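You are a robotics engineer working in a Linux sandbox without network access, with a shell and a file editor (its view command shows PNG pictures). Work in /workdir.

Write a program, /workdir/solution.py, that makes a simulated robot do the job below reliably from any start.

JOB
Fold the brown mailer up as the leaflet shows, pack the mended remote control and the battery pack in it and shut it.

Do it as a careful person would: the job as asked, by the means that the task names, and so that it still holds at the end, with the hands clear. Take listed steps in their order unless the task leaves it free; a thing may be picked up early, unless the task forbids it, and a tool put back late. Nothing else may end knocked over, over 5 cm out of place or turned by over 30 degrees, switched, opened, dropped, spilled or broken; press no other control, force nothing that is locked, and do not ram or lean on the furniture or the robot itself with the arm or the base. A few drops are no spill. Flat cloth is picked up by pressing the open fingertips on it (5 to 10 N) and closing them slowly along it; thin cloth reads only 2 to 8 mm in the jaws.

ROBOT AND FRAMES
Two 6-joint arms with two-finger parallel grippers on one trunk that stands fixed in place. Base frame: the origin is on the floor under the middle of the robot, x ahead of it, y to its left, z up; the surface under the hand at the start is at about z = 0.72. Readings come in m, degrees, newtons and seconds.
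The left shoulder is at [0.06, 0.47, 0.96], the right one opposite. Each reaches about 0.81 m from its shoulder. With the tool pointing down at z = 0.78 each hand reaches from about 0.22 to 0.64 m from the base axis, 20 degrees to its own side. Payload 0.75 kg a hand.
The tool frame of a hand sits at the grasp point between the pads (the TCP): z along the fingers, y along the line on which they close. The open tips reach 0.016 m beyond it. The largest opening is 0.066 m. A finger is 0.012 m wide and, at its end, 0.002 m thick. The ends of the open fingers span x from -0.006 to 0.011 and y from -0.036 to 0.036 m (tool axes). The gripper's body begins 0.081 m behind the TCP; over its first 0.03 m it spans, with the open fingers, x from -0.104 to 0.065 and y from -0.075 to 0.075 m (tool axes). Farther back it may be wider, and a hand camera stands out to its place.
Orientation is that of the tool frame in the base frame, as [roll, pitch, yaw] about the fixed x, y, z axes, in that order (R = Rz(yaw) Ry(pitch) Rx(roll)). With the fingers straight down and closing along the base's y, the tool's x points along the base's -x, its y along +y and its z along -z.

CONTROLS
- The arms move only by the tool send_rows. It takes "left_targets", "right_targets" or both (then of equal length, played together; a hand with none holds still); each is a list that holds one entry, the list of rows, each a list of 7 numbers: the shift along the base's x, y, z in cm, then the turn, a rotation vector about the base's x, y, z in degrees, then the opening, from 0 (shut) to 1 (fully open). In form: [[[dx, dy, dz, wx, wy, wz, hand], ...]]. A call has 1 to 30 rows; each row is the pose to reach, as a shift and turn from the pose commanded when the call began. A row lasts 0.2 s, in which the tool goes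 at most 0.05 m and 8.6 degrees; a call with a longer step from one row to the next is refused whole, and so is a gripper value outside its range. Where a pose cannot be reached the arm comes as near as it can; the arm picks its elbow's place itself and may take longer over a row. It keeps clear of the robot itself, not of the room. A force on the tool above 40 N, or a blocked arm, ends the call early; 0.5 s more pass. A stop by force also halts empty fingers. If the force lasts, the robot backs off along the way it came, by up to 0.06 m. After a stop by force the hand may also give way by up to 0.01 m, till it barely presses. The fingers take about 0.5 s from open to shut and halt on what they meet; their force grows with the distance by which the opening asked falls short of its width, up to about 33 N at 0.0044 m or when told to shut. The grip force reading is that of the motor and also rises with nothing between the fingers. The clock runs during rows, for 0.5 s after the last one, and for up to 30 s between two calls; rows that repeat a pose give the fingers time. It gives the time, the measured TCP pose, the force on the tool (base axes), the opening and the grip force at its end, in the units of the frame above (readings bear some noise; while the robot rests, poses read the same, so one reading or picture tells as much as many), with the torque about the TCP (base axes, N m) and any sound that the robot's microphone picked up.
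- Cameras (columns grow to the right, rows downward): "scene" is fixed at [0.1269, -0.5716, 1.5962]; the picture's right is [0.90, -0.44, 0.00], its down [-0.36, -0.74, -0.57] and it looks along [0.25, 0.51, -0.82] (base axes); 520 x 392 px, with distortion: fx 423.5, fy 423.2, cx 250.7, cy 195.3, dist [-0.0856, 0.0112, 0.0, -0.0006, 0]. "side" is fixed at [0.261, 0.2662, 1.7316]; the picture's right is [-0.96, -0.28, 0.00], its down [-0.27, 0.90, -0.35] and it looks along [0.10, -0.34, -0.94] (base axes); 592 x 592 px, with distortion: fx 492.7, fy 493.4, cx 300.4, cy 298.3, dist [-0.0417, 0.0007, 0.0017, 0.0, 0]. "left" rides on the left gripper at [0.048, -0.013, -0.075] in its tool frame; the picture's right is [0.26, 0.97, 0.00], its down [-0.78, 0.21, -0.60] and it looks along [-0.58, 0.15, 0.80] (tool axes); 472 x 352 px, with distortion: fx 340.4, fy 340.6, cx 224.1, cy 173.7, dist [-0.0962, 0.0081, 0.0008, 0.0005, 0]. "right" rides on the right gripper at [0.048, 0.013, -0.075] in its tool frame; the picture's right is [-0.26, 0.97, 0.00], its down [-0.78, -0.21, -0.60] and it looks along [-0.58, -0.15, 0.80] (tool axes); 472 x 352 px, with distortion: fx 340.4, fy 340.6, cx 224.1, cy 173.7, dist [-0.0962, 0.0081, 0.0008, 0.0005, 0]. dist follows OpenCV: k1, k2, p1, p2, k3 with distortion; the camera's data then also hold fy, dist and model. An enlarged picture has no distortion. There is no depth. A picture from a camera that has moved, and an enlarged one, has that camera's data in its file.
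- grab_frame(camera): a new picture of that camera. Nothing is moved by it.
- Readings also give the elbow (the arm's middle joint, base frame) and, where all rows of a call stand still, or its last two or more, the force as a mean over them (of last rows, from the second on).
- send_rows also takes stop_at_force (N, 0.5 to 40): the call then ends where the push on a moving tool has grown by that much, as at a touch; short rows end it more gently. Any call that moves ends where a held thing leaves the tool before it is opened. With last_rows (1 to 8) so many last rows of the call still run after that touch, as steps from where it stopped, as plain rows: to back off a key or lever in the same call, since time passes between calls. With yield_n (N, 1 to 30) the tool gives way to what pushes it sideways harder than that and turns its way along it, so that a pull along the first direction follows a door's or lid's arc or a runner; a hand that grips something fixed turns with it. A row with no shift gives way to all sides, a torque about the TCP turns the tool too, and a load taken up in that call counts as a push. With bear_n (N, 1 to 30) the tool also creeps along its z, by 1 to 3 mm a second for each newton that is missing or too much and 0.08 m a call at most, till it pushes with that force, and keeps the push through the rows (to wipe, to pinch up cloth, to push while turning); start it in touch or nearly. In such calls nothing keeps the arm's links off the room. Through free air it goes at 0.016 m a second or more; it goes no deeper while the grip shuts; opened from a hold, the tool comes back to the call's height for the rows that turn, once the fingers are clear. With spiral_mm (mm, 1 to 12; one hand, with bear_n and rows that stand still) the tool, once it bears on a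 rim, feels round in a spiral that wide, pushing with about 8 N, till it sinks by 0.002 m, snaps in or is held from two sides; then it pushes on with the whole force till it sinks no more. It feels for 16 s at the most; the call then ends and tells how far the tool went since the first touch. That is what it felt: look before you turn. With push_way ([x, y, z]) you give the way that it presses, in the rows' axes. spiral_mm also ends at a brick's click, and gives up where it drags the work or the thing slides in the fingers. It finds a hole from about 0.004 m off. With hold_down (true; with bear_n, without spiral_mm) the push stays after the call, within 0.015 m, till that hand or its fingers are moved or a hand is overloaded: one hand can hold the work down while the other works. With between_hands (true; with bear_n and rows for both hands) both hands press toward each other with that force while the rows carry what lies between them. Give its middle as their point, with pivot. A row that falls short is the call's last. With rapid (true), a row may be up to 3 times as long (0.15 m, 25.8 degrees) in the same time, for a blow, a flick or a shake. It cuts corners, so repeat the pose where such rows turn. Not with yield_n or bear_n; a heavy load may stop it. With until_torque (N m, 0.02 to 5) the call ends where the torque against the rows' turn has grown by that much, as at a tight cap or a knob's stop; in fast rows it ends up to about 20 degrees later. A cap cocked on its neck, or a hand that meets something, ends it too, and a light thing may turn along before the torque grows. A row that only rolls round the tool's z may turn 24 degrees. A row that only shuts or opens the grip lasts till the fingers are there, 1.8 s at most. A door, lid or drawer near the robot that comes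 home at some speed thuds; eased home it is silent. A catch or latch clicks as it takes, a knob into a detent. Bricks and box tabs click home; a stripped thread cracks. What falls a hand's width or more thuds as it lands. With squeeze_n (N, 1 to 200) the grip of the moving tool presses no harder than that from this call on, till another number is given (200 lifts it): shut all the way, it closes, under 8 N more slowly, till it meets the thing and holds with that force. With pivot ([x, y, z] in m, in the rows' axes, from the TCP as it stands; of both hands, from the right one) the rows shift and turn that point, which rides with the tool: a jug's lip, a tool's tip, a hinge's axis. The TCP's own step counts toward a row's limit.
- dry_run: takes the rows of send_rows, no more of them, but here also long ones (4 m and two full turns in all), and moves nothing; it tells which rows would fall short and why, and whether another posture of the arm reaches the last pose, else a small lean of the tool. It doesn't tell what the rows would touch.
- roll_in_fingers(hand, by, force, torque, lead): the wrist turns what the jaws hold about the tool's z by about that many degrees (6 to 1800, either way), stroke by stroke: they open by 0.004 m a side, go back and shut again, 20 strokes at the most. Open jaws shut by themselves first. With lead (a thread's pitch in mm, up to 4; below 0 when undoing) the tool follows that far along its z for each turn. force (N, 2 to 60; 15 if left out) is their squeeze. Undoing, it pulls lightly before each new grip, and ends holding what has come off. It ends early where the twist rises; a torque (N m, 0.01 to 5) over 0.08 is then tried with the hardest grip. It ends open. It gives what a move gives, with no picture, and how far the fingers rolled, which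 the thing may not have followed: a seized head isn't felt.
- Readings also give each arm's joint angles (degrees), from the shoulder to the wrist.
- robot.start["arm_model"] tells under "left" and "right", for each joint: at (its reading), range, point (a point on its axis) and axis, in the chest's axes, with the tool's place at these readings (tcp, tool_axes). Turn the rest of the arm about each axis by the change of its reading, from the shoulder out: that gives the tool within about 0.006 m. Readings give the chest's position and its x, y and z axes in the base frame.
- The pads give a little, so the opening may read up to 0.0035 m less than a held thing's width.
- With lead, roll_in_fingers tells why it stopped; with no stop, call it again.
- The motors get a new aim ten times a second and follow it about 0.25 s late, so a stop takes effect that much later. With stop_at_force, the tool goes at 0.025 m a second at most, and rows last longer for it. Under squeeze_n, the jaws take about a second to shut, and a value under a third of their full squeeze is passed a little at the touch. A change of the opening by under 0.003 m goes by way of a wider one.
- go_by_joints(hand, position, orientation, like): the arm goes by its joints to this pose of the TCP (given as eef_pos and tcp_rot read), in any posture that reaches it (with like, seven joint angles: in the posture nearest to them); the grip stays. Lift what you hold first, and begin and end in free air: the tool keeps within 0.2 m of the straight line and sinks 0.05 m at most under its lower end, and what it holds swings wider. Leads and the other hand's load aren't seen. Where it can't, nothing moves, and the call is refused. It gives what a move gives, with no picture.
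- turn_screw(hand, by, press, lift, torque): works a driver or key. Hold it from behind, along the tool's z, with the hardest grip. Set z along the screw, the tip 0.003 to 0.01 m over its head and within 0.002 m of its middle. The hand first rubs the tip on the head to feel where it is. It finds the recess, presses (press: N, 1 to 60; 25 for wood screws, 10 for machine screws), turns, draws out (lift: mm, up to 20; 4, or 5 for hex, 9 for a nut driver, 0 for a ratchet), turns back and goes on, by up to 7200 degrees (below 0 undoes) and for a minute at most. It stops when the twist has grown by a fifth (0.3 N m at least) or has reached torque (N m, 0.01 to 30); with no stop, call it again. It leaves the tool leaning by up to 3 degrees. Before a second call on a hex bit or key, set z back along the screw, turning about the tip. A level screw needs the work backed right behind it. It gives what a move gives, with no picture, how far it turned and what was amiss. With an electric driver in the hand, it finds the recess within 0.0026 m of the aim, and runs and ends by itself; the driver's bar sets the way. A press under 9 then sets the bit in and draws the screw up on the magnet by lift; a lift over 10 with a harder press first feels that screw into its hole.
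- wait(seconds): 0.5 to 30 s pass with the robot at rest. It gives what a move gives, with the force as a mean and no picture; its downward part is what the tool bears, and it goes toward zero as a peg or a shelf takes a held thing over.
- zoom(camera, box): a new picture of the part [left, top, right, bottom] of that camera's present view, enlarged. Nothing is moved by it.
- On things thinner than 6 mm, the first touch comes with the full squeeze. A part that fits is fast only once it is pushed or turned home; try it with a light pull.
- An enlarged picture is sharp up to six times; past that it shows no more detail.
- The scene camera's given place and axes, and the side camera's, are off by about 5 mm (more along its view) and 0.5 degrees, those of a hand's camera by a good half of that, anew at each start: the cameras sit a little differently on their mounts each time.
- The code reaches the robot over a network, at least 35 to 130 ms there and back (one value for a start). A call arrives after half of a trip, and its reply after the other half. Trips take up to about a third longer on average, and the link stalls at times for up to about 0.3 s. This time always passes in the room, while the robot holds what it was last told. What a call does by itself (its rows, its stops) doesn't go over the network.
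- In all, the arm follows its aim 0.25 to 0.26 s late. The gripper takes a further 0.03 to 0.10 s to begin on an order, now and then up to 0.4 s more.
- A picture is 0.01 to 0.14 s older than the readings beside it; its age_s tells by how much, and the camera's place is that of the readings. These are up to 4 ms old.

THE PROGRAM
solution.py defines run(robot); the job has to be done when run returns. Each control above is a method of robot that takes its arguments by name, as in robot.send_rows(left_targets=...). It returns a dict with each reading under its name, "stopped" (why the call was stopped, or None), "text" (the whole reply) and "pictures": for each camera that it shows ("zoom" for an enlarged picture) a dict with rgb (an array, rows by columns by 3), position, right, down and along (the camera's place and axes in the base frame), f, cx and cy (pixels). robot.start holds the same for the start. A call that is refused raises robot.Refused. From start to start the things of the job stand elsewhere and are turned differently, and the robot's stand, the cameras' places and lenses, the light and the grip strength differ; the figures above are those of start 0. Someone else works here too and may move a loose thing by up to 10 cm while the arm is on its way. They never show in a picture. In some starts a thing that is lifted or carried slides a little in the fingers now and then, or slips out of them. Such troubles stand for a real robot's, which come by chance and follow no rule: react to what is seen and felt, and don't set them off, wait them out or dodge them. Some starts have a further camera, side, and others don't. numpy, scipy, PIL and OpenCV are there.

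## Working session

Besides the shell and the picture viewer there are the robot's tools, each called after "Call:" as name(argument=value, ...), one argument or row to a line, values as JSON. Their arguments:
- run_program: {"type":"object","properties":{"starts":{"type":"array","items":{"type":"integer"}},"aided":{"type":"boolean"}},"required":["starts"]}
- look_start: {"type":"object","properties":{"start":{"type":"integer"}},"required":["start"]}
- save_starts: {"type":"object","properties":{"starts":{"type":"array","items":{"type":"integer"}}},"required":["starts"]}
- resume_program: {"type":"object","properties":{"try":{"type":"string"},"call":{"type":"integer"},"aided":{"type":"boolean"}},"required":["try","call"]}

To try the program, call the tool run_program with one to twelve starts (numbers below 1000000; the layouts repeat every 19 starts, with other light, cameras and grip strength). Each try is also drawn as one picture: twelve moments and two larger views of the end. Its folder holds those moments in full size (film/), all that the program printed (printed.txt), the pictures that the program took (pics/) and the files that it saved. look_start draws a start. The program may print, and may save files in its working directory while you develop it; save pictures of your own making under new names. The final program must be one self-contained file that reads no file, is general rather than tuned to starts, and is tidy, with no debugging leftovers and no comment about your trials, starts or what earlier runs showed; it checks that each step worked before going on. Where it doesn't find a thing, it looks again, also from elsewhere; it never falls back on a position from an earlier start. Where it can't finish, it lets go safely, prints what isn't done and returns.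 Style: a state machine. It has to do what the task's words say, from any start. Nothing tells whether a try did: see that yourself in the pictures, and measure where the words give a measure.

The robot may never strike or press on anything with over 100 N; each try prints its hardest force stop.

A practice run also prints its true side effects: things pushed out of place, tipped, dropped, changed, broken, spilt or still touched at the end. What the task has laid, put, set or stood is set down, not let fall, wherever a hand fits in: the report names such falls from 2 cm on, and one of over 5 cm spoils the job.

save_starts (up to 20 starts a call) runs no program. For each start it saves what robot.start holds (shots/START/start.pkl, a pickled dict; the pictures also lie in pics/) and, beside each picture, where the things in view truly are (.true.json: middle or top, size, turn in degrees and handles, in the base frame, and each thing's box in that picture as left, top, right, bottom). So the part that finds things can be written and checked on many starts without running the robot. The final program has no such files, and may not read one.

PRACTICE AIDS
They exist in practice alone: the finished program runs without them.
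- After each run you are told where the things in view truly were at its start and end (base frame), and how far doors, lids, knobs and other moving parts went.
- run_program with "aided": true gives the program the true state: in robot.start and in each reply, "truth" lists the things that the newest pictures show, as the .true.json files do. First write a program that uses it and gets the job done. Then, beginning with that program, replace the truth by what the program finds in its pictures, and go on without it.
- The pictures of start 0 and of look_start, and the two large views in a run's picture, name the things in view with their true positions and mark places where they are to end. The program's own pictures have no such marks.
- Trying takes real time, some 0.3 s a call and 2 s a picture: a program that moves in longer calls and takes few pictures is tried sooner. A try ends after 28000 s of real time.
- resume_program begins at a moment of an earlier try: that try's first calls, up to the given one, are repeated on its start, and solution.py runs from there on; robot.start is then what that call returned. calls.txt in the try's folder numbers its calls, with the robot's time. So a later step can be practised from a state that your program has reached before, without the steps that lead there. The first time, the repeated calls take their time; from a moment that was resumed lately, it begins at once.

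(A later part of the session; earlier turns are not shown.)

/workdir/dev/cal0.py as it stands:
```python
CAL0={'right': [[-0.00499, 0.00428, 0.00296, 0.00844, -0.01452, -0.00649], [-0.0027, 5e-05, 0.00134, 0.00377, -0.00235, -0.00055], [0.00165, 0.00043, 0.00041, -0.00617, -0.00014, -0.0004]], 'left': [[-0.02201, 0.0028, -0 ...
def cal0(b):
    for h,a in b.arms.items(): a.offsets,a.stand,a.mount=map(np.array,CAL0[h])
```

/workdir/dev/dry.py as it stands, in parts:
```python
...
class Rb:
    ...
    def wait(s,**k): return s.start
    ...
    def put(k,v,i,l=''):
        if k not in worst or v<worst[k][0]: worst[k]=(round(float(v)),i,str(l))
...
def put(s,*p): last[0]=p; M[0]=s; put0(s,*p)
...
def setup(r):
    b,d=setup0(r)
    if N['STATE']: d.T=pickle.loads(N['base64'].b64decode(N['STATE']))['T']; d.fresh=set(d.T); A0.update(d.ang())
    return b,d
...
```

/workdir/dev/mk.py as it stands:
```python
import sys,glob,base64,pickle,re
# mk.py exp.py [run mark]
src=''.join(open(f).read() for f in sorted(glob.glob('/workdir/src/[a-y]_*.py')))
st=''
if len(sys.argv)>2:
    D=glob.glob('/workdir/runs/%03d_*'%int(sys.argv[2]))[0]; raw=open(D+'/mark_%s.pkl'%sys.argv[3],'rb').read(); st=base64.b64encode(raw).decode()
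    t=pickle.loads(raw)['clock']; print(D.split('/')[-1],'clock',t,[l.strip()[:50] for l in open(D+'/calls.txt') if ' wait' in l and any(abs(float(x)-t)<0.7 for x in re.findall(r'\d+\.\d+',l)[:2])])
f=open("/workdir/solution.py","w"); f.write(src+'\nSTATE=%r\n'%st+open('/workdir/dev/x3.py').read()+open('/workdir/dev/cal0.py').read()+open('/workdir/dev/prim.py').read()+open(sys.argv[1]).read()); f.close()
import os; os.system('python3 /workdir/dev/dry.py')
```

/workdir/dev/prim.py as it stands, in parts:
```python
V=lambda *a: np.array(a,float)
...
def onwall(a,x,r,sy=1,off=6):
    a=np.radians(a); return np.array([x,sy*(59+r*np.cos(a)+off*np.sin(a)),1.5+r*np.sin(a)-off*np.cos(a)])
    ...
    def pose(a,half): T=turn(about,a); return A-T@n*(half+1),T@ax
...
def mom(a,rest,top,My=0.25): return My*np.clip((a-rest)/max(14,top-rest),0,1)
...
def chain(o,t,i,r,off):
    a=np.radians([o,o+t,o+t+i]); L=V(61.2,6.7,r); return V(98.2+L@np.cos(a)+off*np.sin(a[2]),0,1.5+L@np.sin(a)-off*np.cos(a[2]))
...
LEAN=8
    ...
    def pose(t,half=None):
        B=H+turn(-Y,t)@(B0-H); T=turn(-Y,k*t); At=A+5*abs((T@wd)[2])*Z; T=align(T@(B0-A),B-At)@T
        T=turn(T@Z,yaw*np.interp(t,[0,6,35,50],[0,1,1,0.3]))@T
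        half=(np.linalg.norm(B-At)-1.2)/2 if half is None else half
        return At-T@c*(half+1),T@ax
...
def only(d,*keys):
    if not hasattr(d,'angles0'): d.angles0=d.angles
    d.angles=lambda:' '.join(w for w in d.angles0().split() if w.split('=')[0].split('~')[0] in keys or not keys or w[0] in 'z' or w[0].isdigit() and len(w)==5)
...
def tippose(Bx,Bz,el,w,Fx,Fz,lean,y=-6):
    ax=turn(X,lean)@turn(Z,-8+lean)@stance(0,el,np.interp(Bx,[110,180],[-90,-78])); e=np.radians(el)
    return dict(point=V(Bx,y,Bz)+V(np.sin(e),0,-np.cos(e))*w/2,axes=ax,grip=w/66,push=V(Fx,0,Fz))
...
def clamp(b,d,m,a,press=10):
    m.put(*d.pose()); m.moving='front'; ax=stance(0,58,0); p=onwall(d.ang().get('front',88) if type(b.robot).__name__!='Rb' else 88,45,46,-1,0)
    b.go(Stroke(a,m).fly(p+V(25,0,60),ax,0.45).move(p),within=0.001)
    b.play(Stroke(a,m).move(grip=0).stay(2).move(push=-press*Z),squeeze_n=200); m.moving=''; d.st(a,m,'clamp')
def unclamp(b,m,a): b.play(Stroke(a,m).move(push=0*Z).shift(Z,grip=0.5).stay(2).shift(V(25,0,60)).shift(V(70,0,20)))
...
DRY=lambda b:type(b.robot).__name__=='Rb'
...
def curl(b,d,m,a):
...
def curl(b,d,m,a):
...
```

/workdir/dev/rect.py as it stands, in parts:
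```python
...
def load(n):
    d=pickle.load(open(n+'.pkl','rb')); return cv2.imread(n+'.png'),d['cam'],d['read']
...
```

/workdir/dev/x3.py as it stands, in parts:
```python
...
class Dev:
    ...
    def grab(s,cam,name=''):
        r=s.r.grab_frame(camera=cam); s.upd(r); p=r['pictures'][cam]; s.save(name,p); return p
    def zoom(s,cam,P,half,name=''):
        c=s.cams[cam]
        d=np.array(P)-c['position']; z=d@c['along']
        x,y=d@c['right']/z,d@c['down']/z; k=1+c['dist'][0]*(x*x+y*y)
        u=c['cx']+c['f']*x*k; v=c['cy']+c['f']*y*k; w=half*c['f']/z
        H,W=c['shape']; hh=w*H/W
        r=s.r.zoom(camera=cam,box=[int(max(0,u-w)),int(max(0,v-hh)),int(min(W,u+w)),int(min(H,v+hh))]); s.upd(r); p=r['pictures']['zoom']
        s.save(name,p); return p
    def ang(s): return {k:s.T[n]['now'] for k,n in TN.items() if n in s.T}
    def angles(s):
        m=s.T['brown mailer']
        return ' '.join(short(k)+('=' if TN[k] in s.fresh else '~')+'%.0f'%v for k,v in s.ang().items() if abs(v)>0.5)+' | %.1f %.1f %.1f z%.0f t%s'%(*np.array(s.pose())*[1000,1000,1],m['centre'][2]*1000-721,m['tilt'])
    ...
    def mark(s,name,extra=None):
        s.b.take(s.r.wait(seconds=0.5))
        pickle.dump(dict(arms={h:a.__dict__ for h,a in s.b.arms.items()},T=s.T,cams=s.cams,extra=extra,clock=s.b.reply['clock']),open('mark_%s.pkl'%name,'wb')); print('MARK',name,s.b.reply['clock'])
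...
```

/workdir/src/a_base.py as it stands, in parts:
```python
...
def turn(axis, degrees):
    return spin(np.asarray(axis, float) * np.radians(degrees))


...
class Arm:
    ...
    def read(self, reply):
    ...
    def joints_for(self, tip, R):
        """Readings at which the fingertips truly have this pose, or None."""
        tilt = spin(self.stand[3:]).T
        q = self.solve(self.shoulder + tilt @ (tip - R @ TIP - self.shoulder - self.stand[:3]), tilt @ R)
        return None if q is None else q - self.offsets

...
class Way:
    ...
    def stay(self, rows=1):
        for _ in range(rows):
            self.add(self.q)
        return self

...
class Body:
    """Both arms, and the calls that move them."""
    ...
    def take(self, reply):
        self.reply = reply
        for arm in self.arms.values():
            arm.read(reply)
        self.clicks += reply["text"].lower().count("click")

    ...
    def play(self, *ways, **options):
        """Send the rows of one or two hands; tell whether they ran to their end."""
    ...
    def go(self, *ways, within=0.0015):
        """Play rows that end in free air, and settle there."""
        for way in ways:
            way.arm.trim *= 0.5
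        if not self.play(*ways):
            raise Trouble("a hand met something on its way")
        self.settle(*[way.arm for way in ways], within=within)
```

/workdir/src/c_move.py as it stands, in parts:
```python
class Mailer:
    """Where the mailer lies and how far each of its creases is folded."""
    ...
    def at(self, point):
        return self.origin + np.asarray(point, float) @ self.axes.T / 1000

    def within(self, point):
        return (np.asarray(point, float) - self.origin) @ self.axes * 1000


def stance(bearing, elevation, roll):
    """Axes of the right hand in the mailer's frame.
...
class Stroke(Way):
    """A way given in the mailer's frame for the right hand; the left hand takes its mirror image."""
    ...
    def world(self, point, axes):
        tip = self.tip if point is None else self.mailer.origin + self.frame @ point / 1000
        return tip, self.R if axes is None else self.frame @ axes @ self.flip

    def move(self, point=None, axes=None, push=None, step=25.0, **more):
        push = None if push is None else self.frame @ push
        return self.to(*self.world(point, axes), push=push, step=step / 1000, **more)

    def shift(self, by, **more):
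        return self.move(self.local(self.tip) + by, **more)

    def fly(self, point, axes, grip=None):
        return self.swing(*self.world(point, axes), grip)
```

```bash
cd /workdir
cat >> dev/prim.py <<'E'
RAISE=np.array([(216,8,-1,0),(205,22,-2.5,1),(190,38,-2.5,1),(165,58,-2.5,1),(149,75,-2,0.7),(122,87,-1.6,0),(93,91,-1.6,-0.3),(74,88,-1.5,-1),(60,79,-1.2,-2),(52,66,-1,-2.6)],float)
def raise_side(b,d,m,a):
    m.put(*d.pose()); m.moving='outer,top,inner,ear'; ax=stance(-6,52,0); off=V(3.9,-6,-3.1)
    p=V(RAISE[0,0],0,RAISE[0,1])+off; b.go(Stroke(a,m).fly(p+V(24,0,50),ax,0).move(p+V(14,0,1)),within=0.001)
    for rows in (RAISE[:7],RAISE[7:]):
        w=Stroke(a,m)
        for x,z,Fx,Fz in rows: w.move(V(x,0,z)+off+V(0,0,max(0,80-x)/4),push=V(Fx,0,Fz),step=10)
        b.play(w); d.st(a,m,'raise')
    b.take(b.robot.wait(seconds=4))
    b.play(Stroke(a,m).move(V(72,-6,88),push=0*Z).move(V(110,-6,96)).move(V(175,-6,96))); d.st(a,m,'rest')
CURL=np.array([(48,42,3,200,-0.5,0),(68,46,3,200,-1.2,-0.3),(84,52,4,200,-1.6,-1),(89,64,6,200,-1.6,-2),(90,78,8,200,-1.2,-3),(90,90,10,115,-1,-3),(90,92,28,102,-2,-2),(90,92,45,100.2,-2,-2),(90,92,66,100.2,-2,-2),(90,80,97,100,-2,-1),(90,86,94,99.7,-2,-2)],float)
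E
cat > dev/e44.py <<'E'
def run(robot):
    b,d=setup(robot); cal0(b); L,R=b.left,b.right; d.grab('side'); d.grab('scene'); m=Mailer(*d.pose()); print(d.angles())
    only(d,'front','back','Ro','Rt','Ri','Rfe','Rbe'); clamp(b,d,m,L)
    raise_side(b,d,m,R)
    if (d.ang()['outer',1]>30 or DRY(b)) and curl(b,d,m,R):
        b.play(Stroke(R,m).move(push=0*Z).shift(V(0,0,50)).shift(V(30,0,30))); unclamp(b,m,L); only(d,'front','back','Lo','Lt','Li','Lfe','Lbe'); d.mark('i'); clamp(b,d,m,R)
        raise_side(b,d,m,L); curl(b,d,m,L)
        b.play(Stroke(L,m).move(push=0*Z).shift(V(0,0,50)).shift(V(60,0,30))); unclamp(b,m,R)
    d.zoom('side',m.at([0,0,30]),0.14); print(d.angles0(),b.clicks); d.mark('j')
E
python3 dev/mk.py dev/e44.py 070 h
```

```text
line [949, 866] of 10 {'l:front': (3, 0, 'fing')}
line [951, 866] of 10 {'r:front': (3, 0, 'fing')}
dry ok, about 78 s
070_start0 clock 384.5 ['152 384.5 s wait']
```

Call:
resume_program(
  try="070_start0",
  call=152,
  aided=true,
)

```text
start 0: the program ran to its end; ended at 440 s after 31 calls; force stops 0; side effects: post box front is still touched; post box right inner is still touched; picture: runs/071_start0/film.png
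truly, at the start (base frame, m): brown mailer middle [0.339, 0.045, 0.721], turned -97.0 degrees; mended remote control middle [0.27, -0.321, 0.728], turned -86.0 degrees; brown mailer inside top [0.343, 0.044, 0.723], turned -97.0 degrees; battery pack middle [0.475, -0.362, 0.728], turned -88.0 degrees; brown mailer back wall middle [0.428, 0.034, 0.721], turned to -0.0 degrees (shut 90.0, open 0.0); brown mailer front wall middle [0.25, 0.055, 0.721], turned to 0.0 degrees (shut 90.0, open 0.0); brown mailer left outer wall middle [0.354, 0.173, 0.721], turned to -0.0 degrees (shut 90.0, open 0.0); brown mailer right outer wall middle [0.324, -0.083, 0.721], turned to -0.0 degrees (shut 90.0, open 0.0); brown mailer left back ear middle [0.441, 0.155, 0.721], turned to 0.0 degrees (shut 90.0, open 0.0); brown mailer right back ear middle [0.412, -0.086, 0.721], turned to 0.0 degrees (shut 90.0, open 0.0); brown mailer left front ear middle [0.265, 0.175, 0.721], turned to -0.0 degrees (shut 90.0, open 0.0); brown mailer left wall top middle [0.358, 0.206, 0.721], turned to 0.0 degrees (shut 90.0, open 0.0); brown mailer right front ear middle [0.237, -0.065, 0.721], turned to -0.0 degrees (shut 90.0, open 0.0); brown mailer lid middle [0.515, 0.024, 0.721], turned to -0.0 degrees (shut 90.0, open 0.0); brown mailer right wall top middle [0.32, -0.117, 0.721], turned to 0.0 degrees (shut 90.0, open 0.0); brown mailer right inner wall middle [0.316, -0.15, 0.721], turned to 0.0 degrees (shut 90.0, open 0.0)
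truly, at the end (base frame, m): brown mailer middle [0.364, 0.003, 0.722], turned -88.0 degrees; mended remote control middle [0.27, -0.321, 0.728], turned -86.0 degrees; brown mailer inside top [0.368, 0.003, 0.724], turned -88.0 degrees; battery pack middle [0.475, -0.362, 0.728], turned -88.0 degrees; brown mailer right inner wall middle [0.366, -0.07, 0.762], turned to 51.5 degrees (shut 90.0, open 0.0); brown mailer right outer wall middle [0.367, -0.096, 0.754], turned to 87.8 degrees (shut 90.0, open 0.0); brown mailer right wall top middle [0.367, -0.094, 0.784], turned to 88.0 degrees (shut 90.0, open 0.0); brown mailer right front ear middle [0.334, -0.093, 0.753], turned to 89.4 degrees (shut 90.0, open 0.0); brown mailer right back ear middle [0.402, -0.091, 0.754], turned to 89.2 degrees (shut 90.0, open 0.0); brown mailer left front ear middle [0.327, 0.098, 0.751], turned to 87.7 degrees (shut 90.0, open 0.0); brown mailer front wall middle [0.304, 0.001, 0.753], turned to 88.9 degrees (shut 90.0, open 0.0); brown mailer left back ear middle [0.395, 0.101, 0.753], turned to 85.1 degrees (shut 90.0, open 0.0); brown mailer back wall middle [0.425, 0.005, 0.753], turned to 85.8 degrees (shut 90.0, open 0.0); brown mailer right lid wing middle [0.435, -0.103, 0.842], turned to -1.0 degrees (shut 90.0, open 0.0); brown mailer left outer wall middle [0.359, 0.132, 0.722], turned to 0.6 degrees (shut 90.0, open 0.0); brown mailer lid middle [0.431, 0.006, 0.84], turned to 0.5 degrees (shut 90.0, open 0.0)
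truly, parts that move: brown mailer back wall turns from 90 (shut) to 0 (open) degrees: -0 at the start, -0 to 92.3 on the way, 85.8 at the end; brown mailer front wall turns from 90 (shut) to 0 (open) degrees: 0 at the start, 0 to 92.3 on the way, 88.9 at the end; brown mailer left outer wall turns from 90 (shut) to 0 (open) degrees: -0 at the start, -0.3 to 0.6 on the way, 0.6 at the end; brown mailer right outer wall turns from 90 (shut) to 0 (open) degrees: -0 at the start, -0.3 to 90.4 on the way, 87.8 at the end; brown mailer left back ear turns from 90 (shut) to 0 (open) degrees: 0 at the start, 0 to 144.1 on the way, 85.1 at the end; brown mailer right back ear turns from 90 (shut) to 0 (open) degrees: 0 at the start, 0 to 146.3 on the way, 89.2 at the end; brown mailer left front ear turns from 90 (shut) to 0 (open) degrees: -0 at the start, -0 to 148.6 on the way, 87.7 at the end; brown mailer left wall top turns from 90 (shut) to 0 (open) degrees: 0 at the start, 0 to 15.4 on the way, 15.4 at the end
front~85 back~86 lid~1 flap~1 Rfe=87 Rbe=86 Rw=-1 Rt=11 Ri=-1 Lfe=88 Lbe=85 Lw=2 Lt=15 Li=-1 | 365.3 -3.0 -88.5 z1 t0
clamp l tip [ 47.1 -63.3  46.6] miss [ 2.1 -0.6 -0.8] F [-6.6  2.8  7. ] op 2.1 | front=88 back=85 Rfe=87 Rbe=86 Rt~11 Ri=-1 361.1 z1
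raise r tip [95.5 -5.7 84.6] miss [-1.4  0.3 -3.3] F [ 3.6 -1.8  2.9] op 0.0 | front=90 back=84 Rfe=88 Rbe=86 Ro=67 Rt=57 Ri=10 362.4 z0
raise r tip [57.4 -6.4 65.9] miss [ 1.5 -0.4 -4. ] F [ 3.7 -1.7  4.3] op 0.0 | front=90 back=84 Rfe=90 Rbe=90 Ro=90 Rt=89 Ri=9 362.7 z0
rest r tip [175.4  -6.1  91.5] miss [ 0.4 -0.1 -4.5] F [-1.4  3.2 -1.8] op 0.0 | front=90 back=84 Rfe=87 Rbe=86 Ro=50 Rt=50 Ri=2 362.5 z1
3 r tip [93.6 -6.2 69.7] miss [-1.2 -0.2 -0.2] F [ 3.4 -1.3  2. ] op 65.9 | front=90 back=84 Rfe=89 Rbe=89 Ro=87 Rt=70 Ri=4 362.4 z1
5 r tip [86.5 -6.5 50.7] miss [-0.3 -0.5  0.6] F [ 3.  -1.6  3. ] op 59.3 | front=89 back=85 Rfe=89 Rbe=93 Ro=88 Rt=90 Ri=11 362.5 z0
stopped: stopped in row 9 (right hand): the held thing left the tool; the commanded pose is now the measured one
7 r tip [82.4 -5.9 38. ] miss [-1.4  0.1  2.2] F [ 5.8 -2.5  4. ] op 33.4 | front=90 back=86 Rfe=90 Rbe=93 Ro=90 Rt=99 Ri=34 362.6 z1
10 r tip [88.5 -6.  34.8] miss [-6.4 -0.   4.6] F [-2.3  4.   5.3] op 18.8 | front=90 back=87 Rfe=90 Rbe=90 Ro=90 Rt=98 Ri=61 364.0 z0
sq r tip [88.7 -6.  34.9] miss [-6.2 -0.   4.7] F [-1.5  2.   3.2] op 18.9 | front=90 back=87 Rfe=90 Rbe=90 Ro=90 Rt=99 Ri=61 363.9 z0
10 r tip [88.8 -6.  34.9] miss [-6.1 -0.   5.7] F [-3.9  2.  14.1] op 18.9 | front=90 back=87 Rfe=90 Rbe=90 Ro=90 Rt=99 Ri=61 363.9 z0
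22 r tip [89.  -6.  34.6] miss [-5.9 -0.   6.4] F [-4.8  5.  23.7] op 18.9 | front=90 back=87 Rfe=90 Rbe=90 Ro=90 Rt=99 Ri=61 364.0 z0
open r tip [ 89.9 -12.1  26.4] miss [-0.9 -6.1 -3.8] F [ 4.  -3.7 -0.8] op 22.6 | front=90 back=86 Rfe=90 Rbe=89 Ro=89 Rt=96 Ri=66 362.5 z2
wide r tip [83.8 -7.9 30.1] miss [-1.1 -1.9 -0. ] F [ 3.4 -1.8  1.3] op 46.7 | front=89 back=86 Rfe=89 Rbe=89 Ro=88 Rt=88 Ri=52 363.9 z1
front=89 back=86 flap~1 Rfe=89 Rbe=89 Rw=-1 Ro=88 Rt=88 Ri=52 Lfe=88 Lbe=85 Lw~2 Lo=1 Lt~15 Li~-1 | 363.9 3.1 -87.7 z1 t0 0
MARK j 439.5
```

```bash
cd /workdir
cat >> dev/prim.py <<'E'
CURL=np.array([(48,42,3,33,72,200,-0.5,0),(68,48,3,33,72,200,-1.2,-0.3),(84,58,4,33,72,200,-1.6,-1),(88,70,5,33,72,200,-1.6,-2),(89,81,8,33,72,200,-1.2,-3),(90,90,11,35,72,115,-1,-3),(90,97,20,42,78,104,-2,-4),(90,98,38,48,87,101,-2,-4),
 (90,98,58,50,95,100.2,-2,-3),(90,88,83,50,92.5,100,-2,-1),(90,78,102,50,89,99.7,-2,-1)],float)
def curlpose(u):
    o,t,i,r,el,Ax,Fx,Fz=[np.interp(u,np.arange(len(CURL)),c) for c in CURL.T]; phi=o+t+i; B=chain(o,t,i,r,np.interp(phi,[100,180,270],[3.5,2.5,1.5]))
    return tippose(B[0],B[2],el,min(66,(Ax-B[0])/np.sin(np.radians(el))),Fx,Fz,np.interp(B[0],[90,130],[LEAN,4]))
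def curl(b,d,m,a):
    m.put(*d.pose()); f=curlpose(0); p=f['point']
    b.go(Stroke(a,m).shift(V(15,0,20)).fly(p+V(40,0,0),f['axes'],1),within=0.001)
    for lo,hi in ((0,5),(5,8),(8,10)):
        w=Stroke(a,m)
        for u in np.linspace(lo,hi,(hi-lo)*4+1): w.move(**curlpose(u),step=14)
        b.play(w); d.st(a,m,hi)
    b.play(Stroke(a,m).shift(-0.5*Z,grip=0).stay(3)); d.st(a,m,'full')
    b.play(Stroke(a,m).shift(-1*Z,push=-8*Z).stay(4),squeeze_n=7); d.st(a,m,'sq')
    b.play(Stroke(a,m).shift(-1*Z,push=-18*Z).stay(3)); d.st(a,m,18)
    b.play(Stroke(a,m).shift(-4*X+2*Z,grip=0.33,push=0*Z).stay(2),squeeze_n=200); d.st(a,m,'open')
    b.play(Stroke(a,m).shift(-6*X,grip=0.7).stay(2)); d.st(a,m,'wide'); A=d.ang(); s=-a.side
    return DRY(b) or A['inner',s]+A['top',s]>170
E
python3 dev/mk.py dev/e44.py 070 h
```

```text
line [967, 866] of 10 {'l:front': (3, 0, 'fing')}
line [969, 866] of 10 {'r:front': (3, 0, 'fing')}
dry ok, about 77 s
070_start0 clock 384.5 ['152 384.5 s wait']
```

Call:
resume_program(
  try="070_start0",
  call=152,
  aided=true,
)

```text
start 0: the program ran to its end; ended at 494 s after 59 calls; force stops 0; side effects: none; picture: runs/072_start0/film.png
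truly, at the start (base frame, m): brown mailer middle [0.339, 0.045, 0.721], turned -97.0 degrees; mended remote control middle [0.27, -0.321, 0.728], turned -86.0 degrees; brown mailer inside top [0.343, 0.044, 0.723], turned -97.0 degrees; battery pack middle [0.475, -0.362, 0.728], turned -88.0 degrees; brown mailer back wall middle [0.428, 0.034, 0.721], turned to -0.0 degrees (shut 90.0, open 0.0); brown mailer front wall middle [0.25, 0.055, 0.721], turned to 0.0 degrees (shut 90.0, open 0.0); brown mailer left outer wall middle [0.354, 0.173, 0.721], turned to -0.0 degrees (shut 90.0, open 0.0); brown mailer right outer wall middle [0.324, -0.083, 0.721], turned to -0.0 degrees (shut 90.0, open 0.0); brown mailer left back ear middle [0.441, 0.155, 0.721], turned to 0.0 degrees (shut 90.0, open 0.0); brown mailer right back ear middle [0.412, -0.086, 0.721], turned to 0.0 degrees (shut 90.0, open 0.0); brown mailer left front ear middle [0.265, 0.175, 0.721], turned to -0.0 degrees (shut 90.0, open 0.0); brown mailer left wall top middle [0.358, 0.206, 0.721], turned to 0.0 degrees (shut 90.0, open 0.0); brown mailer right front ear middle [0.237, -0.065, 0.721], turned to -0.0 degrees (shut 90.0, open 0.0); brown mailer lid middle [0.515, 0.024, 0.721], turned to -0.0 degrees (shut 90.0, open 0.0); brown mailer right wall top middle [0.32, -0.117, 0.721], turned to 0.0 degrees (shut 90.0, open 0.0); brown mailer right inner wall middle [0.316, -0.15, 0.721], turned to 0.0 degrees (shut 90.0, open 0.0)
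truly, at the end (base frame, m): brown mailer middle [0.365, -0.004, 0.721], turned -89.0 degrees; mended remote control middle [0.27, -0.321, 0.728], turned -86.0 degrees; brown mailer inside top [0.369, -0.004, 0.723], turned -89.0 degrees; battery pack middle [0.475, -0.362, 0.728], turned -88.0 degrees; brown mailer left wall top middle [0.362, 0.092, 0.783], turned to 81.2 degrees (shut 90.0, open 0.0); brown mailer left outer wall middle [0.362, 0.095, 0.752], turned to 89.6 degrees (shut 90.0, open 0.0); brown mailer left front ear middle [0.33, 0.091, 0.751], turned to 89.5 degrees (shut 90.0, open 0.0); brown mailer left inner wall middle [0.363, 0.088, 0.754], turned to 98.1 degrees (shut 90.0, open 0.0); brown mailer left lid wing middle [0.428, 0.107, 0.841], turned to 1.3 degrees (shut 90.0, open 0.0); brown mailer left back ear middle [0.397, 0.092, 0.752], turned to 89.5 degrees (shut 90.0, open 0.0); brown mailer right wall top middle [0.367, -0.099, 0.783], turned to 81.7 degrees (shut 90.0, open 0.0); brown mailer right lid wing middle [0.434, -0.112, 0.841], turned to -1.0 degrees (shut 90.0, open 0.0); brown mailer right front ear middle [0.334, -0.099, 0.751], turned to 89.5 degrees (shut 90.0, open 0.0); brown mailer right outer wall middle [0.367, -0.102, 0.752], turned to 89.6 degrees (shut 90.0, open 0.0); brown mailer right inner wall middle [0.367, -0.095, 0.753], turned to 97.5 degrees (shut 90.0, open 0.0); brown mailer right back ear middle [0.402, -0.098, 0.752], turned to 89.5 degrees (shut 90.0, open 0.0)
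truly, parts that move: brown mailer back wall turns from 90 (shut) to 0 (open) degrees: -0 at the start, -0 to 86.2 on the way, 86.2 at the end; brown mailer front wall turns from 90 (shut) to 0 (open) degrees: 0 at the start, 0 to 90.2 on the way, 90.1 at the end; brown mailer left outer wall turns from 90 (shut) to 0 (open) degrees: -0 at the start, -0 to 90.4 on the way, 89.6 at the end; brown mailer right outer wall turns from 90 (shut) to 0 (open) degrees: -0 at the start, -0 to 90.4 on the way, 89.6 at the end; brown mailer left back ear turns from 90 (shut) to 0 (open) degrees: 0 at the start, 0 to 90.9 on the way, 89.5 at the end; brown mailer right back ear turns from 90 (shut) to 0 (open) degrees: 0 at the start, 0 to 90 on the way, 89.5 at the end; brown mailer left front ear turns from 90 (shut) to 0 (open) degrees: -0 at the start, -0 to 90 on the way, 89.5 at the end; brown mailer left wall top turns from 90 (shut) to 0 (open) degrees: 0 at the start, 0 to 98.9 on the way, 81.2 at the end
90 Ro=90 Rt=80 Ri=100 363.2 z1
18 r tip [ 95.8 -10.4   7.5] miss [ 0.9 -4.4 -4. ] F [-7.1  3.8  9.9] op 9.2 | front=90 back=86 Rfe=90 Rbe=90 Ro=90 Rt=82 Ri=99 361.5 z1
open r tip [90.6 -8.1 10.3] miss [-0.3 -2.1 -3.2] F [ 3.9 -2.1  1.2] op 22.2 | front=90 back=86 Rfe=90 Rbe=90 Ro=90 Rt=82 Ri=98 361.4 z1
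wide r tip [83.7 -7.2 12. ] miss [-1.2 -1.2 -1.5] F [ 3.4 -2.6  1.8] op 46.0 | front=90 back=86 Rfe=90 Rbe=90 Ro=90 Rt=82 Ri=98 361.4 z1
MARK i 438.6
clamp r tip [ 45.4 -58.9  47.1] miss [ 0.4  0.5 -0.4] F [-4.6  1.7  7. ] op 2.5 | front=90 back=86 Lfe=88 Lbe=85 Lt~15 Li~-1 362.0 z0
raise l tip [94.8 -3.7 86.3] miss [-2.1  2.3 -1.6] F [ 3.7 -3.   3.1] op 0.1 | front=90 back~86 Lfe=88 Lbe=86 Lo=69 Lt=53 Li=9 364.1 z0
raise l tip [56.3 -3.9 66.9] miss [ 0.4  2.1 -3. ] F [ 4.7 -2.2  3.9] op 0.1 | front=90 back~86 Lfe=90 Lbe=90 Lo=90 Lt=85 Li=9 364.0 z0
rest l tip [172.2  -2.   96.8] miss [-2.8  4.   0.8] F [-1.3  2.8 -2.1] op 0.1 | front=90 back~86 Lfe=88 Lbe=85 Lo=50 Lt=48 Li=2 363.9 z0
5 l tip [ 84.1 -12.5  48.4] miss [-1.8 -6.5 -0.5] F [ 3.9 -2.3  2.9] op 60.9 | front=90 back~86 Lfe=90 Lbe=90 Lo=90 Lt=92 Li=8 363.7 z0
stopped: stopped in row 13 (left hand): the held thing left the tool; the commanded pose is now the measured one
8 l tip [84.9 -8.6 14.8] miss [-0.  -2.6 -3.3] F [4.3 0.6 7.2] op 29.3 | front=90 back=86 Lfe=90 Lbe=91 Lo=90 Lt=99 Li=60 364.3 z0
stopped: stopped in row 9 (left hand): the held thing left the tool; the commanded pose is now the measured one
10 l tip [ 93.7 -12.5  12.4] miss [-1.2 -6.5 -1.6] F [0.4 1.2 0.1] op 9.7 | front=90 back=86 Lfe=90 Lbe=90 Lo=90 Lt=78 Li=102 364.3 z0
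full l tip [ 93.8 -12.4  12.4] miss [-1.1 -6.4 -1.1] F [1.7 1.8 5.3] op 8.6 | front=90 back=86 Lfe=90 Lbe=90 Lo=90 Lt=79 Li=101 364.2 z1
   TEXT heard: click, click
sq l tip [ 94.  -12.8  10. ] miss [-0.9 -6.8 -2.5] F [-3.4  2.6  9. ] op 9.3 | front=90 back=86 Lfe=90 Lbe=90 Lo=90 Lt=80 Li=100 364.2 z1
18 l tip [ 95.1 -16.3   3.1] miss [  0.2 -10.3  -8.4] F [-6.7  4.4 14.2] op 9.3 | front=90 back=86 Lfe=90 Lbe=90 Lo=90 Lt=81 Li=99 363.0 z1
open l tip [ 91.4 -18.    3.7] miss [  0.5 -12.   -9.8] F [ 1.8 -1.4  1.9] op 22.3 | front=90 back=86 Lfe=90 Lbe=90 Lo=90 Lt=81 Li=98 363.0 z1
wide l tip [ 86.3 -19.1   3.5] miss [  1.4 -13.1 -10. ] F [ 4.5 -2.1  1.1] op 46.3 | front=90 back=86 Lfe=90 Lbe=90 Lo=90 Lt=81 Li=98 363.0 z1
front~90 back~86 lid~1 flap~1 Rfe=90 Rbe=90 Rw=-1 Ro=90 Rt=82 Ri=98 Lfe=90 Lbe=90 Lw=1 Lo=90 Lt=81 Li=98 | 364.6 -3.6 -88.6 z0 t0 4
MARK j 493.7
```

```bash
cd /workdir
head -c 2500 runs/072_start0/printed.txt; ls runs/072_start0; grep -n wait runs/072_start0/calls.txt | tail -3
```

```text
front~85 back~86 lid~1 flap~1 Rfe=87 Rbe=86 Rw=-1 Rt=11 Ri=-1 Lfe=88 Lbe=85 Lw=2 Lt=15 Li=-1 | 365.3 -3.0 -88.5 z1 t0
clamp l tip [ 47.5 -64.2  46.5] miss [ 2.5 -1.4 -0.9] F [-5.5  2.2  6.2] op 2.1 | front=89 back=85 Rfe=87 Rbe=86 Rt~11 Ri=-1 360.9 z1
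raise r tip [95.2 -6.9 86.8] miss [-1.7 -0.9 -1.1] F [ 3.7 -1.9  2.6] op 0.0 | front=90 back=84 Rfe=88 Rbe=86 Ro=67 Rt=54 Ri=10 362.3 z0
raise r tip [57.9 -7.8 67.3] miss [ 2.  -1.8 -2.6] F [ 2.8 -2.4  4. ] op 0.0 | front=90 back=84 Rfe=90 Rbe=90 Ro=90 Rt=86 Ri=9 362.5 z0
rest r tip [174.7  -7.7  93.8] miss [-0.3 -1.7 -2.2] F [-2.1  2.9 -2.4] op 0.0 | front=90 back=84 Rfe=87 Rbe=86 Ro=50 Rt=48 Ri=2 362.3 z1
5 r tip [86.5 -6.  48.5] miss [ 0.7  0.  -0.4] F [ 3.6 -2.2  3.2] op 60.8 | front=90 back=84 Rfe=90 Rbe=90 Ro=90 Rt=90 Ri=12 362.1 z0
8 r tip [85.6 -4.6 18.9] miss [0.7 1.4 0.8] F [ 3.4 -1.7  2.2] op 31.8 | front=90 back=86 Rfe=90 Rbe=90 Ro=90 Rt=98 Ri=58 362.3 z0
stopped: stopped in row 9 (right hand): the held thing left the tool; the commanded pose is now the measured one
10 r tip [93.8 -4.3 18.4] miss [-1.1  1.7  4.4] F [0.1 0.2 0.7] op 9.2 | front=90 back=86 Rfe=90 Rbe=90 Ro=90 Rt=78 Ri=102 363.1 z0
full r tip [93.8 -4.2 18.4] miss [-1.1  1.8  4.9] F [-0.6  0.9  2.5] op 8.5 | front=90 back=86 Rfe=90 Rbe=90 Ro=90 Rt=79 Ri=102 363.2 z1
   TEXT heard: click, click
sq r tip [93.8 -4.2 18.1] miss [-1.1  1.8  5.6] F [-0.6  0.3 11.4] op 8.8 | front=90 back=86 Rfe=90 Rbe=90 Ro=90 Rt=80 Ri=100 363.2 z1
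18 r tip [ 95.8 -10.4   7.5] miss [ 0.9 -4.4 -4. ] F [-7.1  3.8  9.9] op 9.2 | front=90 back=86 Rfe=90 Rbe=90 Ro=90 Rt=82 Ri=99 361.5 z1
open r tip [90.6 -8.1 10.3] miss [-0.3 -2.1 -3.2] F [ 3.9 -2.1  1.2] op 22.2 | front=90 back=86 Rfe=90 Rbe=90 Ro=90 Rt=82 Ri=98 361.4 z1
wide r tip [83.7 -7.2 12. ] miss [-1.2 -1.2 -1.5] F [ 3.4 -2.6  1.8] op 46.0 | front=90 back=86 Rfe=90 Rbe=90 Ro=90 Rt=82 Ri=98 361.4 z1
MARK i 438.6
clamp r tip [ 45.4 -58.9  47.1] miss [ 0.4  0.5 -0.4] F [-4.6  1.7  7. ] op 2.5 | front=90 back=86 Lfe=88 Lbe=85 Lt~15 Li~-1 362.0 z0
raise l tip [94.8 -3.7 86.3] miss [-2.1  2.3 -1.6] F [ 3.7 -3.   3.1] op 0.1 | front=90 back~86 Lfe=88 Lbe=86 Lo=69 Lt=53 Li=9 364.1 z0
raise l tip [56.3 -3.9 66.9] miss [ 0.4  2.1 -3. ] F [ 4.7 -2.2  3.9] op 0.1 | front=90 back~86 Lfe=90 Lbe=90 Lo=90 Lt=85 Li=9 364.0 z0
rest l tip [172.2  -2.   96.8] miss [-2.8  4.   0.8] F [-1.3  2.8 -2.1] op 0.1 | front=90 back~86 Lfe=88 Lbe=85 Lo=50 Lt=48 Li=2 363.9 z0
5 l tip [ 84.1 -12.5  48.4] miss [-1.8 -6.5 -0.5] F [ 3.9 -calls.txt
film
film.png
mark_i.pkl
mark_j.pkl
pics
printed.txt
solution.py
v01_.pkl
v01_.png
v02_.pkl
v02_.png
v03_.pkl
v03_.png
182:182 438.6 s wait
192:192 459.6 s wait
211:211 493.7 s wait
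```

View /workdir/runs/002_start2/leaf.png

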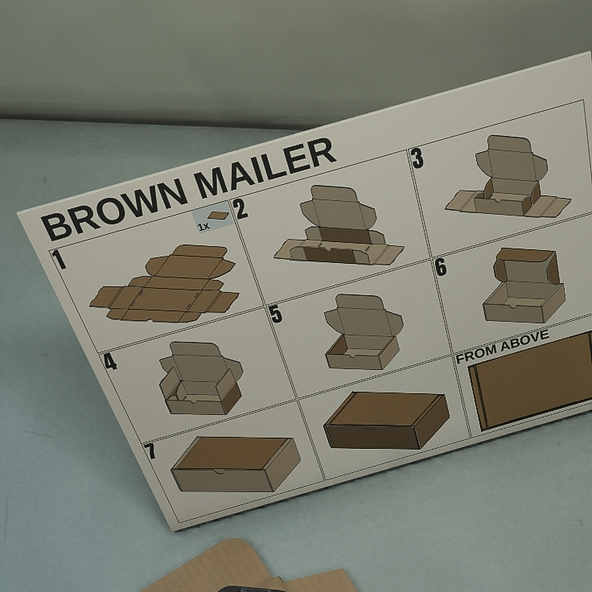

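```bash
cd /workdir && python3 - <<'E'
import json,glob
for k in range(19):
    import pickle
    f=glob.glob('shots/%d/pics/*scene*.true.json'%k)[0]; T=json.load(open(f)); T=T if isinstance(T,list) else T['things']
    print(k,[(t['name'][:6],t.get('centre'),t.get('yaw'),t.get('size')) for t in T if t['name'][:3] in('men','bat')])
E
cat >> dev/prim.py <<'E'
def curl(b,d,m,a):
    m.put(*d.pose()); f=curlpose(0); p=f['point']; c0=b.clicks
    b.go(Stroke(a,m).shift(V(15,0,20)).fly(p+V(40,0,0),f['axes'],1),within=0.001)
    for lo,hi in ((0,5),(5,10)):
        w=Stroke(a,m)
        for u in np.linspace(lo,hi,(hi-lo)*4+1): w.move(**curlpose(u),step=14)
        b.play(w)
    b.play(Stroke(a,m).shift(-0.5*Z,grip=0).stay(3))
    b.play(Stroke(a,m).shift(-1*Z,push=-9*Z).stay(4),squeeze_n=7); d.st(a,m,'sq')
    b.play(Stroke(a,m).shift(-4*X+2*Z,grip=0.33,push=0*Z).stay().shift(V(-4,0,55),grip=0.5).shift(V(30,0,30)),squeeze_n=200)
    return DRY(b) or b.clicks>c0
def pack(b,d,m,a,name,goal,ax,along,width,lift):
    t=d.T[name]; m.put(*d.pose()); yaw=t['yaw']; yaw=m.yaw+(yaw-m.yaw+90)%180-90; it=Mailer(*t['centre'][:2],yaw); tip=V(0,0,4+5*abs(ax[2,0]))
    b.go(Stroke(a,it).fly(tip+90*Z,ax,1).move(tip+25*Z),within=0.001)
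    b.play(Stroke(a,it).move(tip,step=8).stay()); b.play(Stroke(a,it).move(grip=0).stay(2),squeeze_n=20); print(name,'op',a.opening*1000)
    w=Stroke(a,it).move(tip+95*Z,step=15); b.play(w); F=a.force; p=goal+tip+3.5*Z
    b.go(Stroke(a,m).fly(p+lift+30*Z,ax).move(p+lift),within=0.001); d.grab(a.name)
    b.play(Stroke(a,m).move(p+lift*0.15,step=10).move(p,step=3).move(push=-2*Z)); d.st(a,m,'down'); d.grab('side')
    b.play(Stroke(a,m).shift(0.5*Z,grip=min(1,(width+6)/66),push=0*Z).stay(2).move(p+lift,step=12).shift(V(0,-10,30)),squeeze_n=200); d.grab('side'); m.put(*d.pose())
    print(name,m.within(d.T[name]['centre']),d.T[name]['yaw']-m.yaw,d.angles())
def clamp(b,d,m,a,press=10,x=45):
    m.put(*d.pose()); m.moving='front'; ax=stance(0,58,0); p=onwall(89,x,46,-1,0)
    b.go(Stroke(a,m).fly(p+V(25,0,60),ax,0.45).move(p),within=0.001)
    b.play(Stroke(a,m).move(grip=0).stay(2).move(push=-press*Z),squeeze_n=200); m.moving=''; d.st(a,m,'clamp')
def onlid(B,l,f,x,s,r=0,off=0):
    a=np.radians([B,B+l,B+l+f]); L=V(61,s,r); k=a[2] if r else a[1]
    return V(x,59+L@np.cos(a)+off*np.sin(k),1.5+L@np.sin(a)-off*np.cos(k))
def flapfork(f,lead,w,B=87,x=66): return dict(point=onlid(B,0,f,x,114,21),axes=turn(X,B+f+lead)@stance(0,0,-90),grip=w/66)
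def flap(b,d,m,a,top=112):
    m.put(*d.pose()); m.moving='flap'; f=flapfork(0,0,44)
    b.go(Stroke(a,m).move(V(170,-30,150)).fly(f['point']+V(70,0,0),f['axes'],f['grip']).move(f['point']),within=0.001)
    w=Stroke(a,m).move(**flapfork(0,8,10)).move(**flapfork(0,24,10),degrees=8)
    for hi in (40,80,top):
        w=w if hi==40 else Stroke(a,m)
        for t in np.linspace(hi-32,hi,5): w.move(**flapfork(t,26,10),degrees=9)
        b.play(w); d.st(a,m,hi)
    d.grab('side'); w=Stroke(a,m)
    for t in np.linspace(top-10,62,5): w.move(**flapfork(t,20,10),degrees=12)
    b.play(w.move(**flapfork(56,0,30),degrees=12).shift(V(70,0,0))); m.angles['flap']=58; m.moving=''; d.st(a,m,'flap')
def wingpose(al,e=43,s=62):
    t=np.radians(al); off=np.interp(al,[0,60,125,160],[8,5,5,7]); lean=np.interp(al,[-10,20,60,100,140],[0,8,5,0,-2]); h=onlid(87,lean,0,87,s); n=turn(X,lean-3)@-Y
    return dict(point=h+X*(e*np.cos(t)+off*np.sin(t))+n*(e*np.sin(t)-off*np.cos(t)),axes=stance(np.interp(al,[0,60,145],[26,10,-8]),15,-100))
def wingn(al): t=np.radians(al); return V(-np.sin(t),-np.cos(t),0)
def wing(b,d,m,a,top=145,dwell=7):
    m.put(*d.pose()); m.moving='wing'; f=wingpose(-22)
    b.go(Stroke(a,m).move(V(190,40,170)).fly(f['point']+V(55,12,10),f['axes'],0).move(f['point']),within=0.002)
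    for lo,hi in ((-15,45),(45,top)):
        w=Stroke(a,m)
        for al in np.linspace(lo,hi,int((hi-lo)/8)+1): w.move(**wingpose(al),push=mom(al,-15,0,0.13)/0.043*wingn(al),degrees=15)
        b.play(w); d.st(a,m,hi)
    b.take(b.robot.wait(seconds=dwell)); w=Stroke(a,m)
    for al in np.linspace(top-12,76,6): w.move(**wingpose(al),push=mom(al,86,top,0.13)/0.043*wingn(al),degrees=15)
    b.play(w.shift(V(40,0,10))); m.angles['wing',-a.side]=86; m.moving=''; d.st(a,m,'wing')
def vee(l,f,x=25,wide=None,F=1):
    Bk=np.interp(l,[0,15],[87,89]); A=onlid(Bk,l,f,x,114,25,2.5); B=onlid(Bk,l,f,x,80,0,2.5); u=A-B; w=np.linalg.norm(u); th=np.degrees(np.arctan2(u[2],u[1])); th=th%360
    if wide: th,w=wide; A=B+w*V(0,np.cos(np.radians(th)),np.sin(np.radians(th)))
    n=V(0,-np.sin(np.radians(Bk+l)),np.cos(np.radians(Bk+l)))
    return dict(point=(A+B)/2,axes=turn(X,th-90)@stance(38,0,-180+90)@turn(Z,0) if 0 else turn(X,th-180)@stance(0,38,0)@turn(Z,0),grip=min(w,66)/66,push=F*(3*n-1.5*Z))
E
cat > /tmp/t1.py <<'E'
import pickle
src=''.join(open(f).read() for f in ('src/a_base.py','src/b_model.py','src/c_move.py','dev/cal0.py','dev/prim.py'))
exec(src)
np.set_printoptions(precision=0,suppress=True,linewidth=170)
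class Rb: start=pickle.load(open('shots/0/start.pkl','rb'))
b=Body(Rb()); cal0(b); m=Mailer(0.365,0,-90)
for a in (b.right,b.left):
 for fl in (0,180):
  for l,f in ((0,55),(15,62),(30,80),(45,100),(58,112),(70,112),(90,105)):
    f=vee(l,f); w=Stroke(a,m); q=a.joints_for(*w.world(f['point'],f['axes']@turn(Z,fl))); print(fl,l,None if q is None else np.degrees(q),f['point'],round(f['grip']*66))
E
python3 /tmp/t1.py
```

```text
0 [('mended', [0.27, -0.321, 0.728], -86.0, [0.042, 0.128, 0.016]), ('batter', [0.475, -0.362, 0.728], -88.0, [0.056, 0.034, 0.016])]
1 [('mended', [0.304, -0.343, 0.728], -63.0, [0.042, 0.128, 0.016]), ('batter', [0.454, -0.37, 0.728], -108.0, [0.056, 0.034, 0.016])]
2 [('mended', [0.248, -0.323, 0.728], -93.0, [0.042, 0.128, 0.016]), ('batter', [0.473, -0.335, 0.728], -110.0, [0.056, 0.034, 0.016])]
3 [('mended', [0.32, -0.329, 0.728], -111.0, [0.042, 0.128, 0.016]), ('batter', [0.447, -0.333, 0.728], -88.0, [0.056, 0.034, 0.016])]
4 [('mended', [0.332, -0.328, 0.728], -115.0, [0.042, 0.128, 0.016]), ('batter', [0.486, -0.394, 0.728], -116.0, [0.056, 0.034, 0.016])]
5 [('mended', [0.331, -0.366, 0.728], -85.0, [0.042, 0.128, 0.016]), ('batter', [0.475, -0.388, 0.728], -97.0, [0.056, 0.034, 0.016])]
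6 [('mended', [0.312, -0.314, 0.728], -109.0, [0.042, 0.128, 0.016]), ('batter', [0.468, -0.324, 0.728], -97.0, [0.056, 0.034, 0.016])]
7 [('mended', [0.278, -0.357, 0.728], -94.0, [0.042, 0.128, 0.016]), ('batter', [0.424, -0.351, 0.728], -101.0, [0.056, 0.034, 0.016])]
8 [('mended', [0.264, -0.309, 0.728], -106.0, [0.042, 0.128, 0.016]), ('batter', [0.446, -0.315, 0.728], -75.0, [0.056, 0.034, 0.016])]
9 [('mended', [0.303, -0.315, 0.728], -121.0, [0.042, 0.128, 0.016]), ('batter', [0.49, -0.317, 0.728], -109.0, [0.056, 0.034, 0.016])]
10 [('mended', [0.319, -0.323, 0.728], -59.0, [0.042, 0.128, 0.016]), ('batter', [0.489, -0.375, 0.728], -84.0, [0.056, 0.034, 0.016])]
11 [('mended', [0.298, -0.304, 0.728], -78.0, [0.042, 0.128, 0.016]), ('batter', [0.422, -0.343, 0.728], -92.0, [0.056, 0.034, 0.016])]
12 [('mended', [0.303, -0.299, 0.728], -86.0, [0.042, 0.128, 0.016]), ('batter', [0.41, -0.367, 0.728], -90.0, [0.056, 0.034, 0.016])]
13 [('mended', [0.314, -0.312, 0.728], -87.0, [0.042, 0.128, 0.016]), ('batter', [0.427, -0.321, 0.728], -62.0, [0.056, 0.034, 0.016])]
14 [('mended', [0.301, -0.344, 0.728], -81.0, [0.042, 0.128, 0.016]), ('batter', [0.444, -0.319, 0.728], -80.0, [0.056, 0.034, 0.016])]
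15 [('mended', [0.258, -0.32, 0.728], -84.0, [0.042, 0.128, 0.016]), ('batter', [0.487, -0.385, 0.728], -76.0, [0.056, 0.034, 0.016])]
16 [('mended', [0.301, -0.346, 0.728], -66.0, [0.042, 0.128, 0.016]), ('batter', [0.474, -0.387, 0.728], -115.0, [0.056, 0.034, 0.016])]
17 [('mended', [0.447, -0.071, 0.728], -64.0, [0.042, 0.128, 0.016]), ('batter', [0.544, 0.094, 0.728], -33.0, [0.056, 0.034, 0.016])]
18 [('mended', [0.318, -0.318, 0.728], -55.0, [0.042, 0.128, 0.016]), ('batter', [0.45, -0.341, 0.728], -64.0, [0.056, 0.034, 0.016])]
0 0 [ 30.  61.  53.  75.  92. -40.] [ 25.  59. 168.] 55
0 15 [ 33.  47.  74.  70.  78. -62.] [ 25.  26. 161.] 53
0 30 [ 37.  36.  91.  70.  59. -83.] [ 25.   2. 145.] 49
0 45 [  42.   30.  105.   82.   40. -111.] [ 25. -15. 124.] 42
0 58 [  47.   29.  114.  110.   29. -149.] [ 25. -24. 104.] 38
0 70 [ 51.  31. 119. 141.  30. 173.] [ 25. -31.  86.] 38
0 90 [ 57.  39. 122. 171.  44. 135.] [ 25. -35.  53.] 41
180 0 [ 29.  60.  55.  75.  92. 138.] [ 25.  59. 168.] 55
180 15 [ 33.  46.  75.  70.  78. 117.] [ 25.  26. 161.] 53
180 30 [37. 36. 92. 70. 59. 96.] [ 25.   2. 145.] 49
180 45 [ 42.  30. 106.  83.  40.  68.] [ 25. -15. 124.] 42
180 58 [ 47.  29. 114. 111.  30.  29.] [ 25. -24. 104.] 38
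180 70 [ 51.  31. 119. 141.  31.  -7.] [ 25. -31.  86.] 38
180 90 [ 56.  39. 122. 171.  45. -45.] [ 25. -35.  53.] 41
0 0 [-28.  60.  54. -80.  92.  47.] [ 25.  59. 168.] 55
0 15 [-31.  46.  75. -75.  78.  68.] [ 25.  26. 161.] 53
0 30 [-35.  36.  92. -75.  59.  89.] [ 25.   2. 145.] 49
0 45 [-41.  29. 106. -87.  40. 118.] [ 25. -15. 124.] 42
0 58 [ -46.   28.  115. -115.   29.  156.] [ 25. -24. 104.] 38
0 70 [ -50.   30.  120. -146.   30. -167.] [ 25. -31.  86.] 38
0 90 [ -55.   38.  123. -176.   45. -129.] [ 25. -35.  53.] 41
180 0 [ -28.   59.   57.  -80.   92. -131.] [ 25.  59. 168.] 55
180 15 [ -31.   46.   77.  -75.   78. -111.] [ 25.  26. 161.] 53
180 30 [-35.  36.  93. -75.  59. -89.] [ 25.   2. 145.] 49
180 45 [-40.  29. 107. -88.  40. -61.] [ 25. -15. 124.] 42
180 58 [ -45.   28.  115. -116.   30.  -23.] [ 25. -24. 104.] 38
180 70 [ -49.   30.  120. -146.   31.   13.] [ 25. -31.  86.] 38
180 90 [ -54.   39.  123. -175.   45.   50.] [ 25. -35.  53.] 41
```

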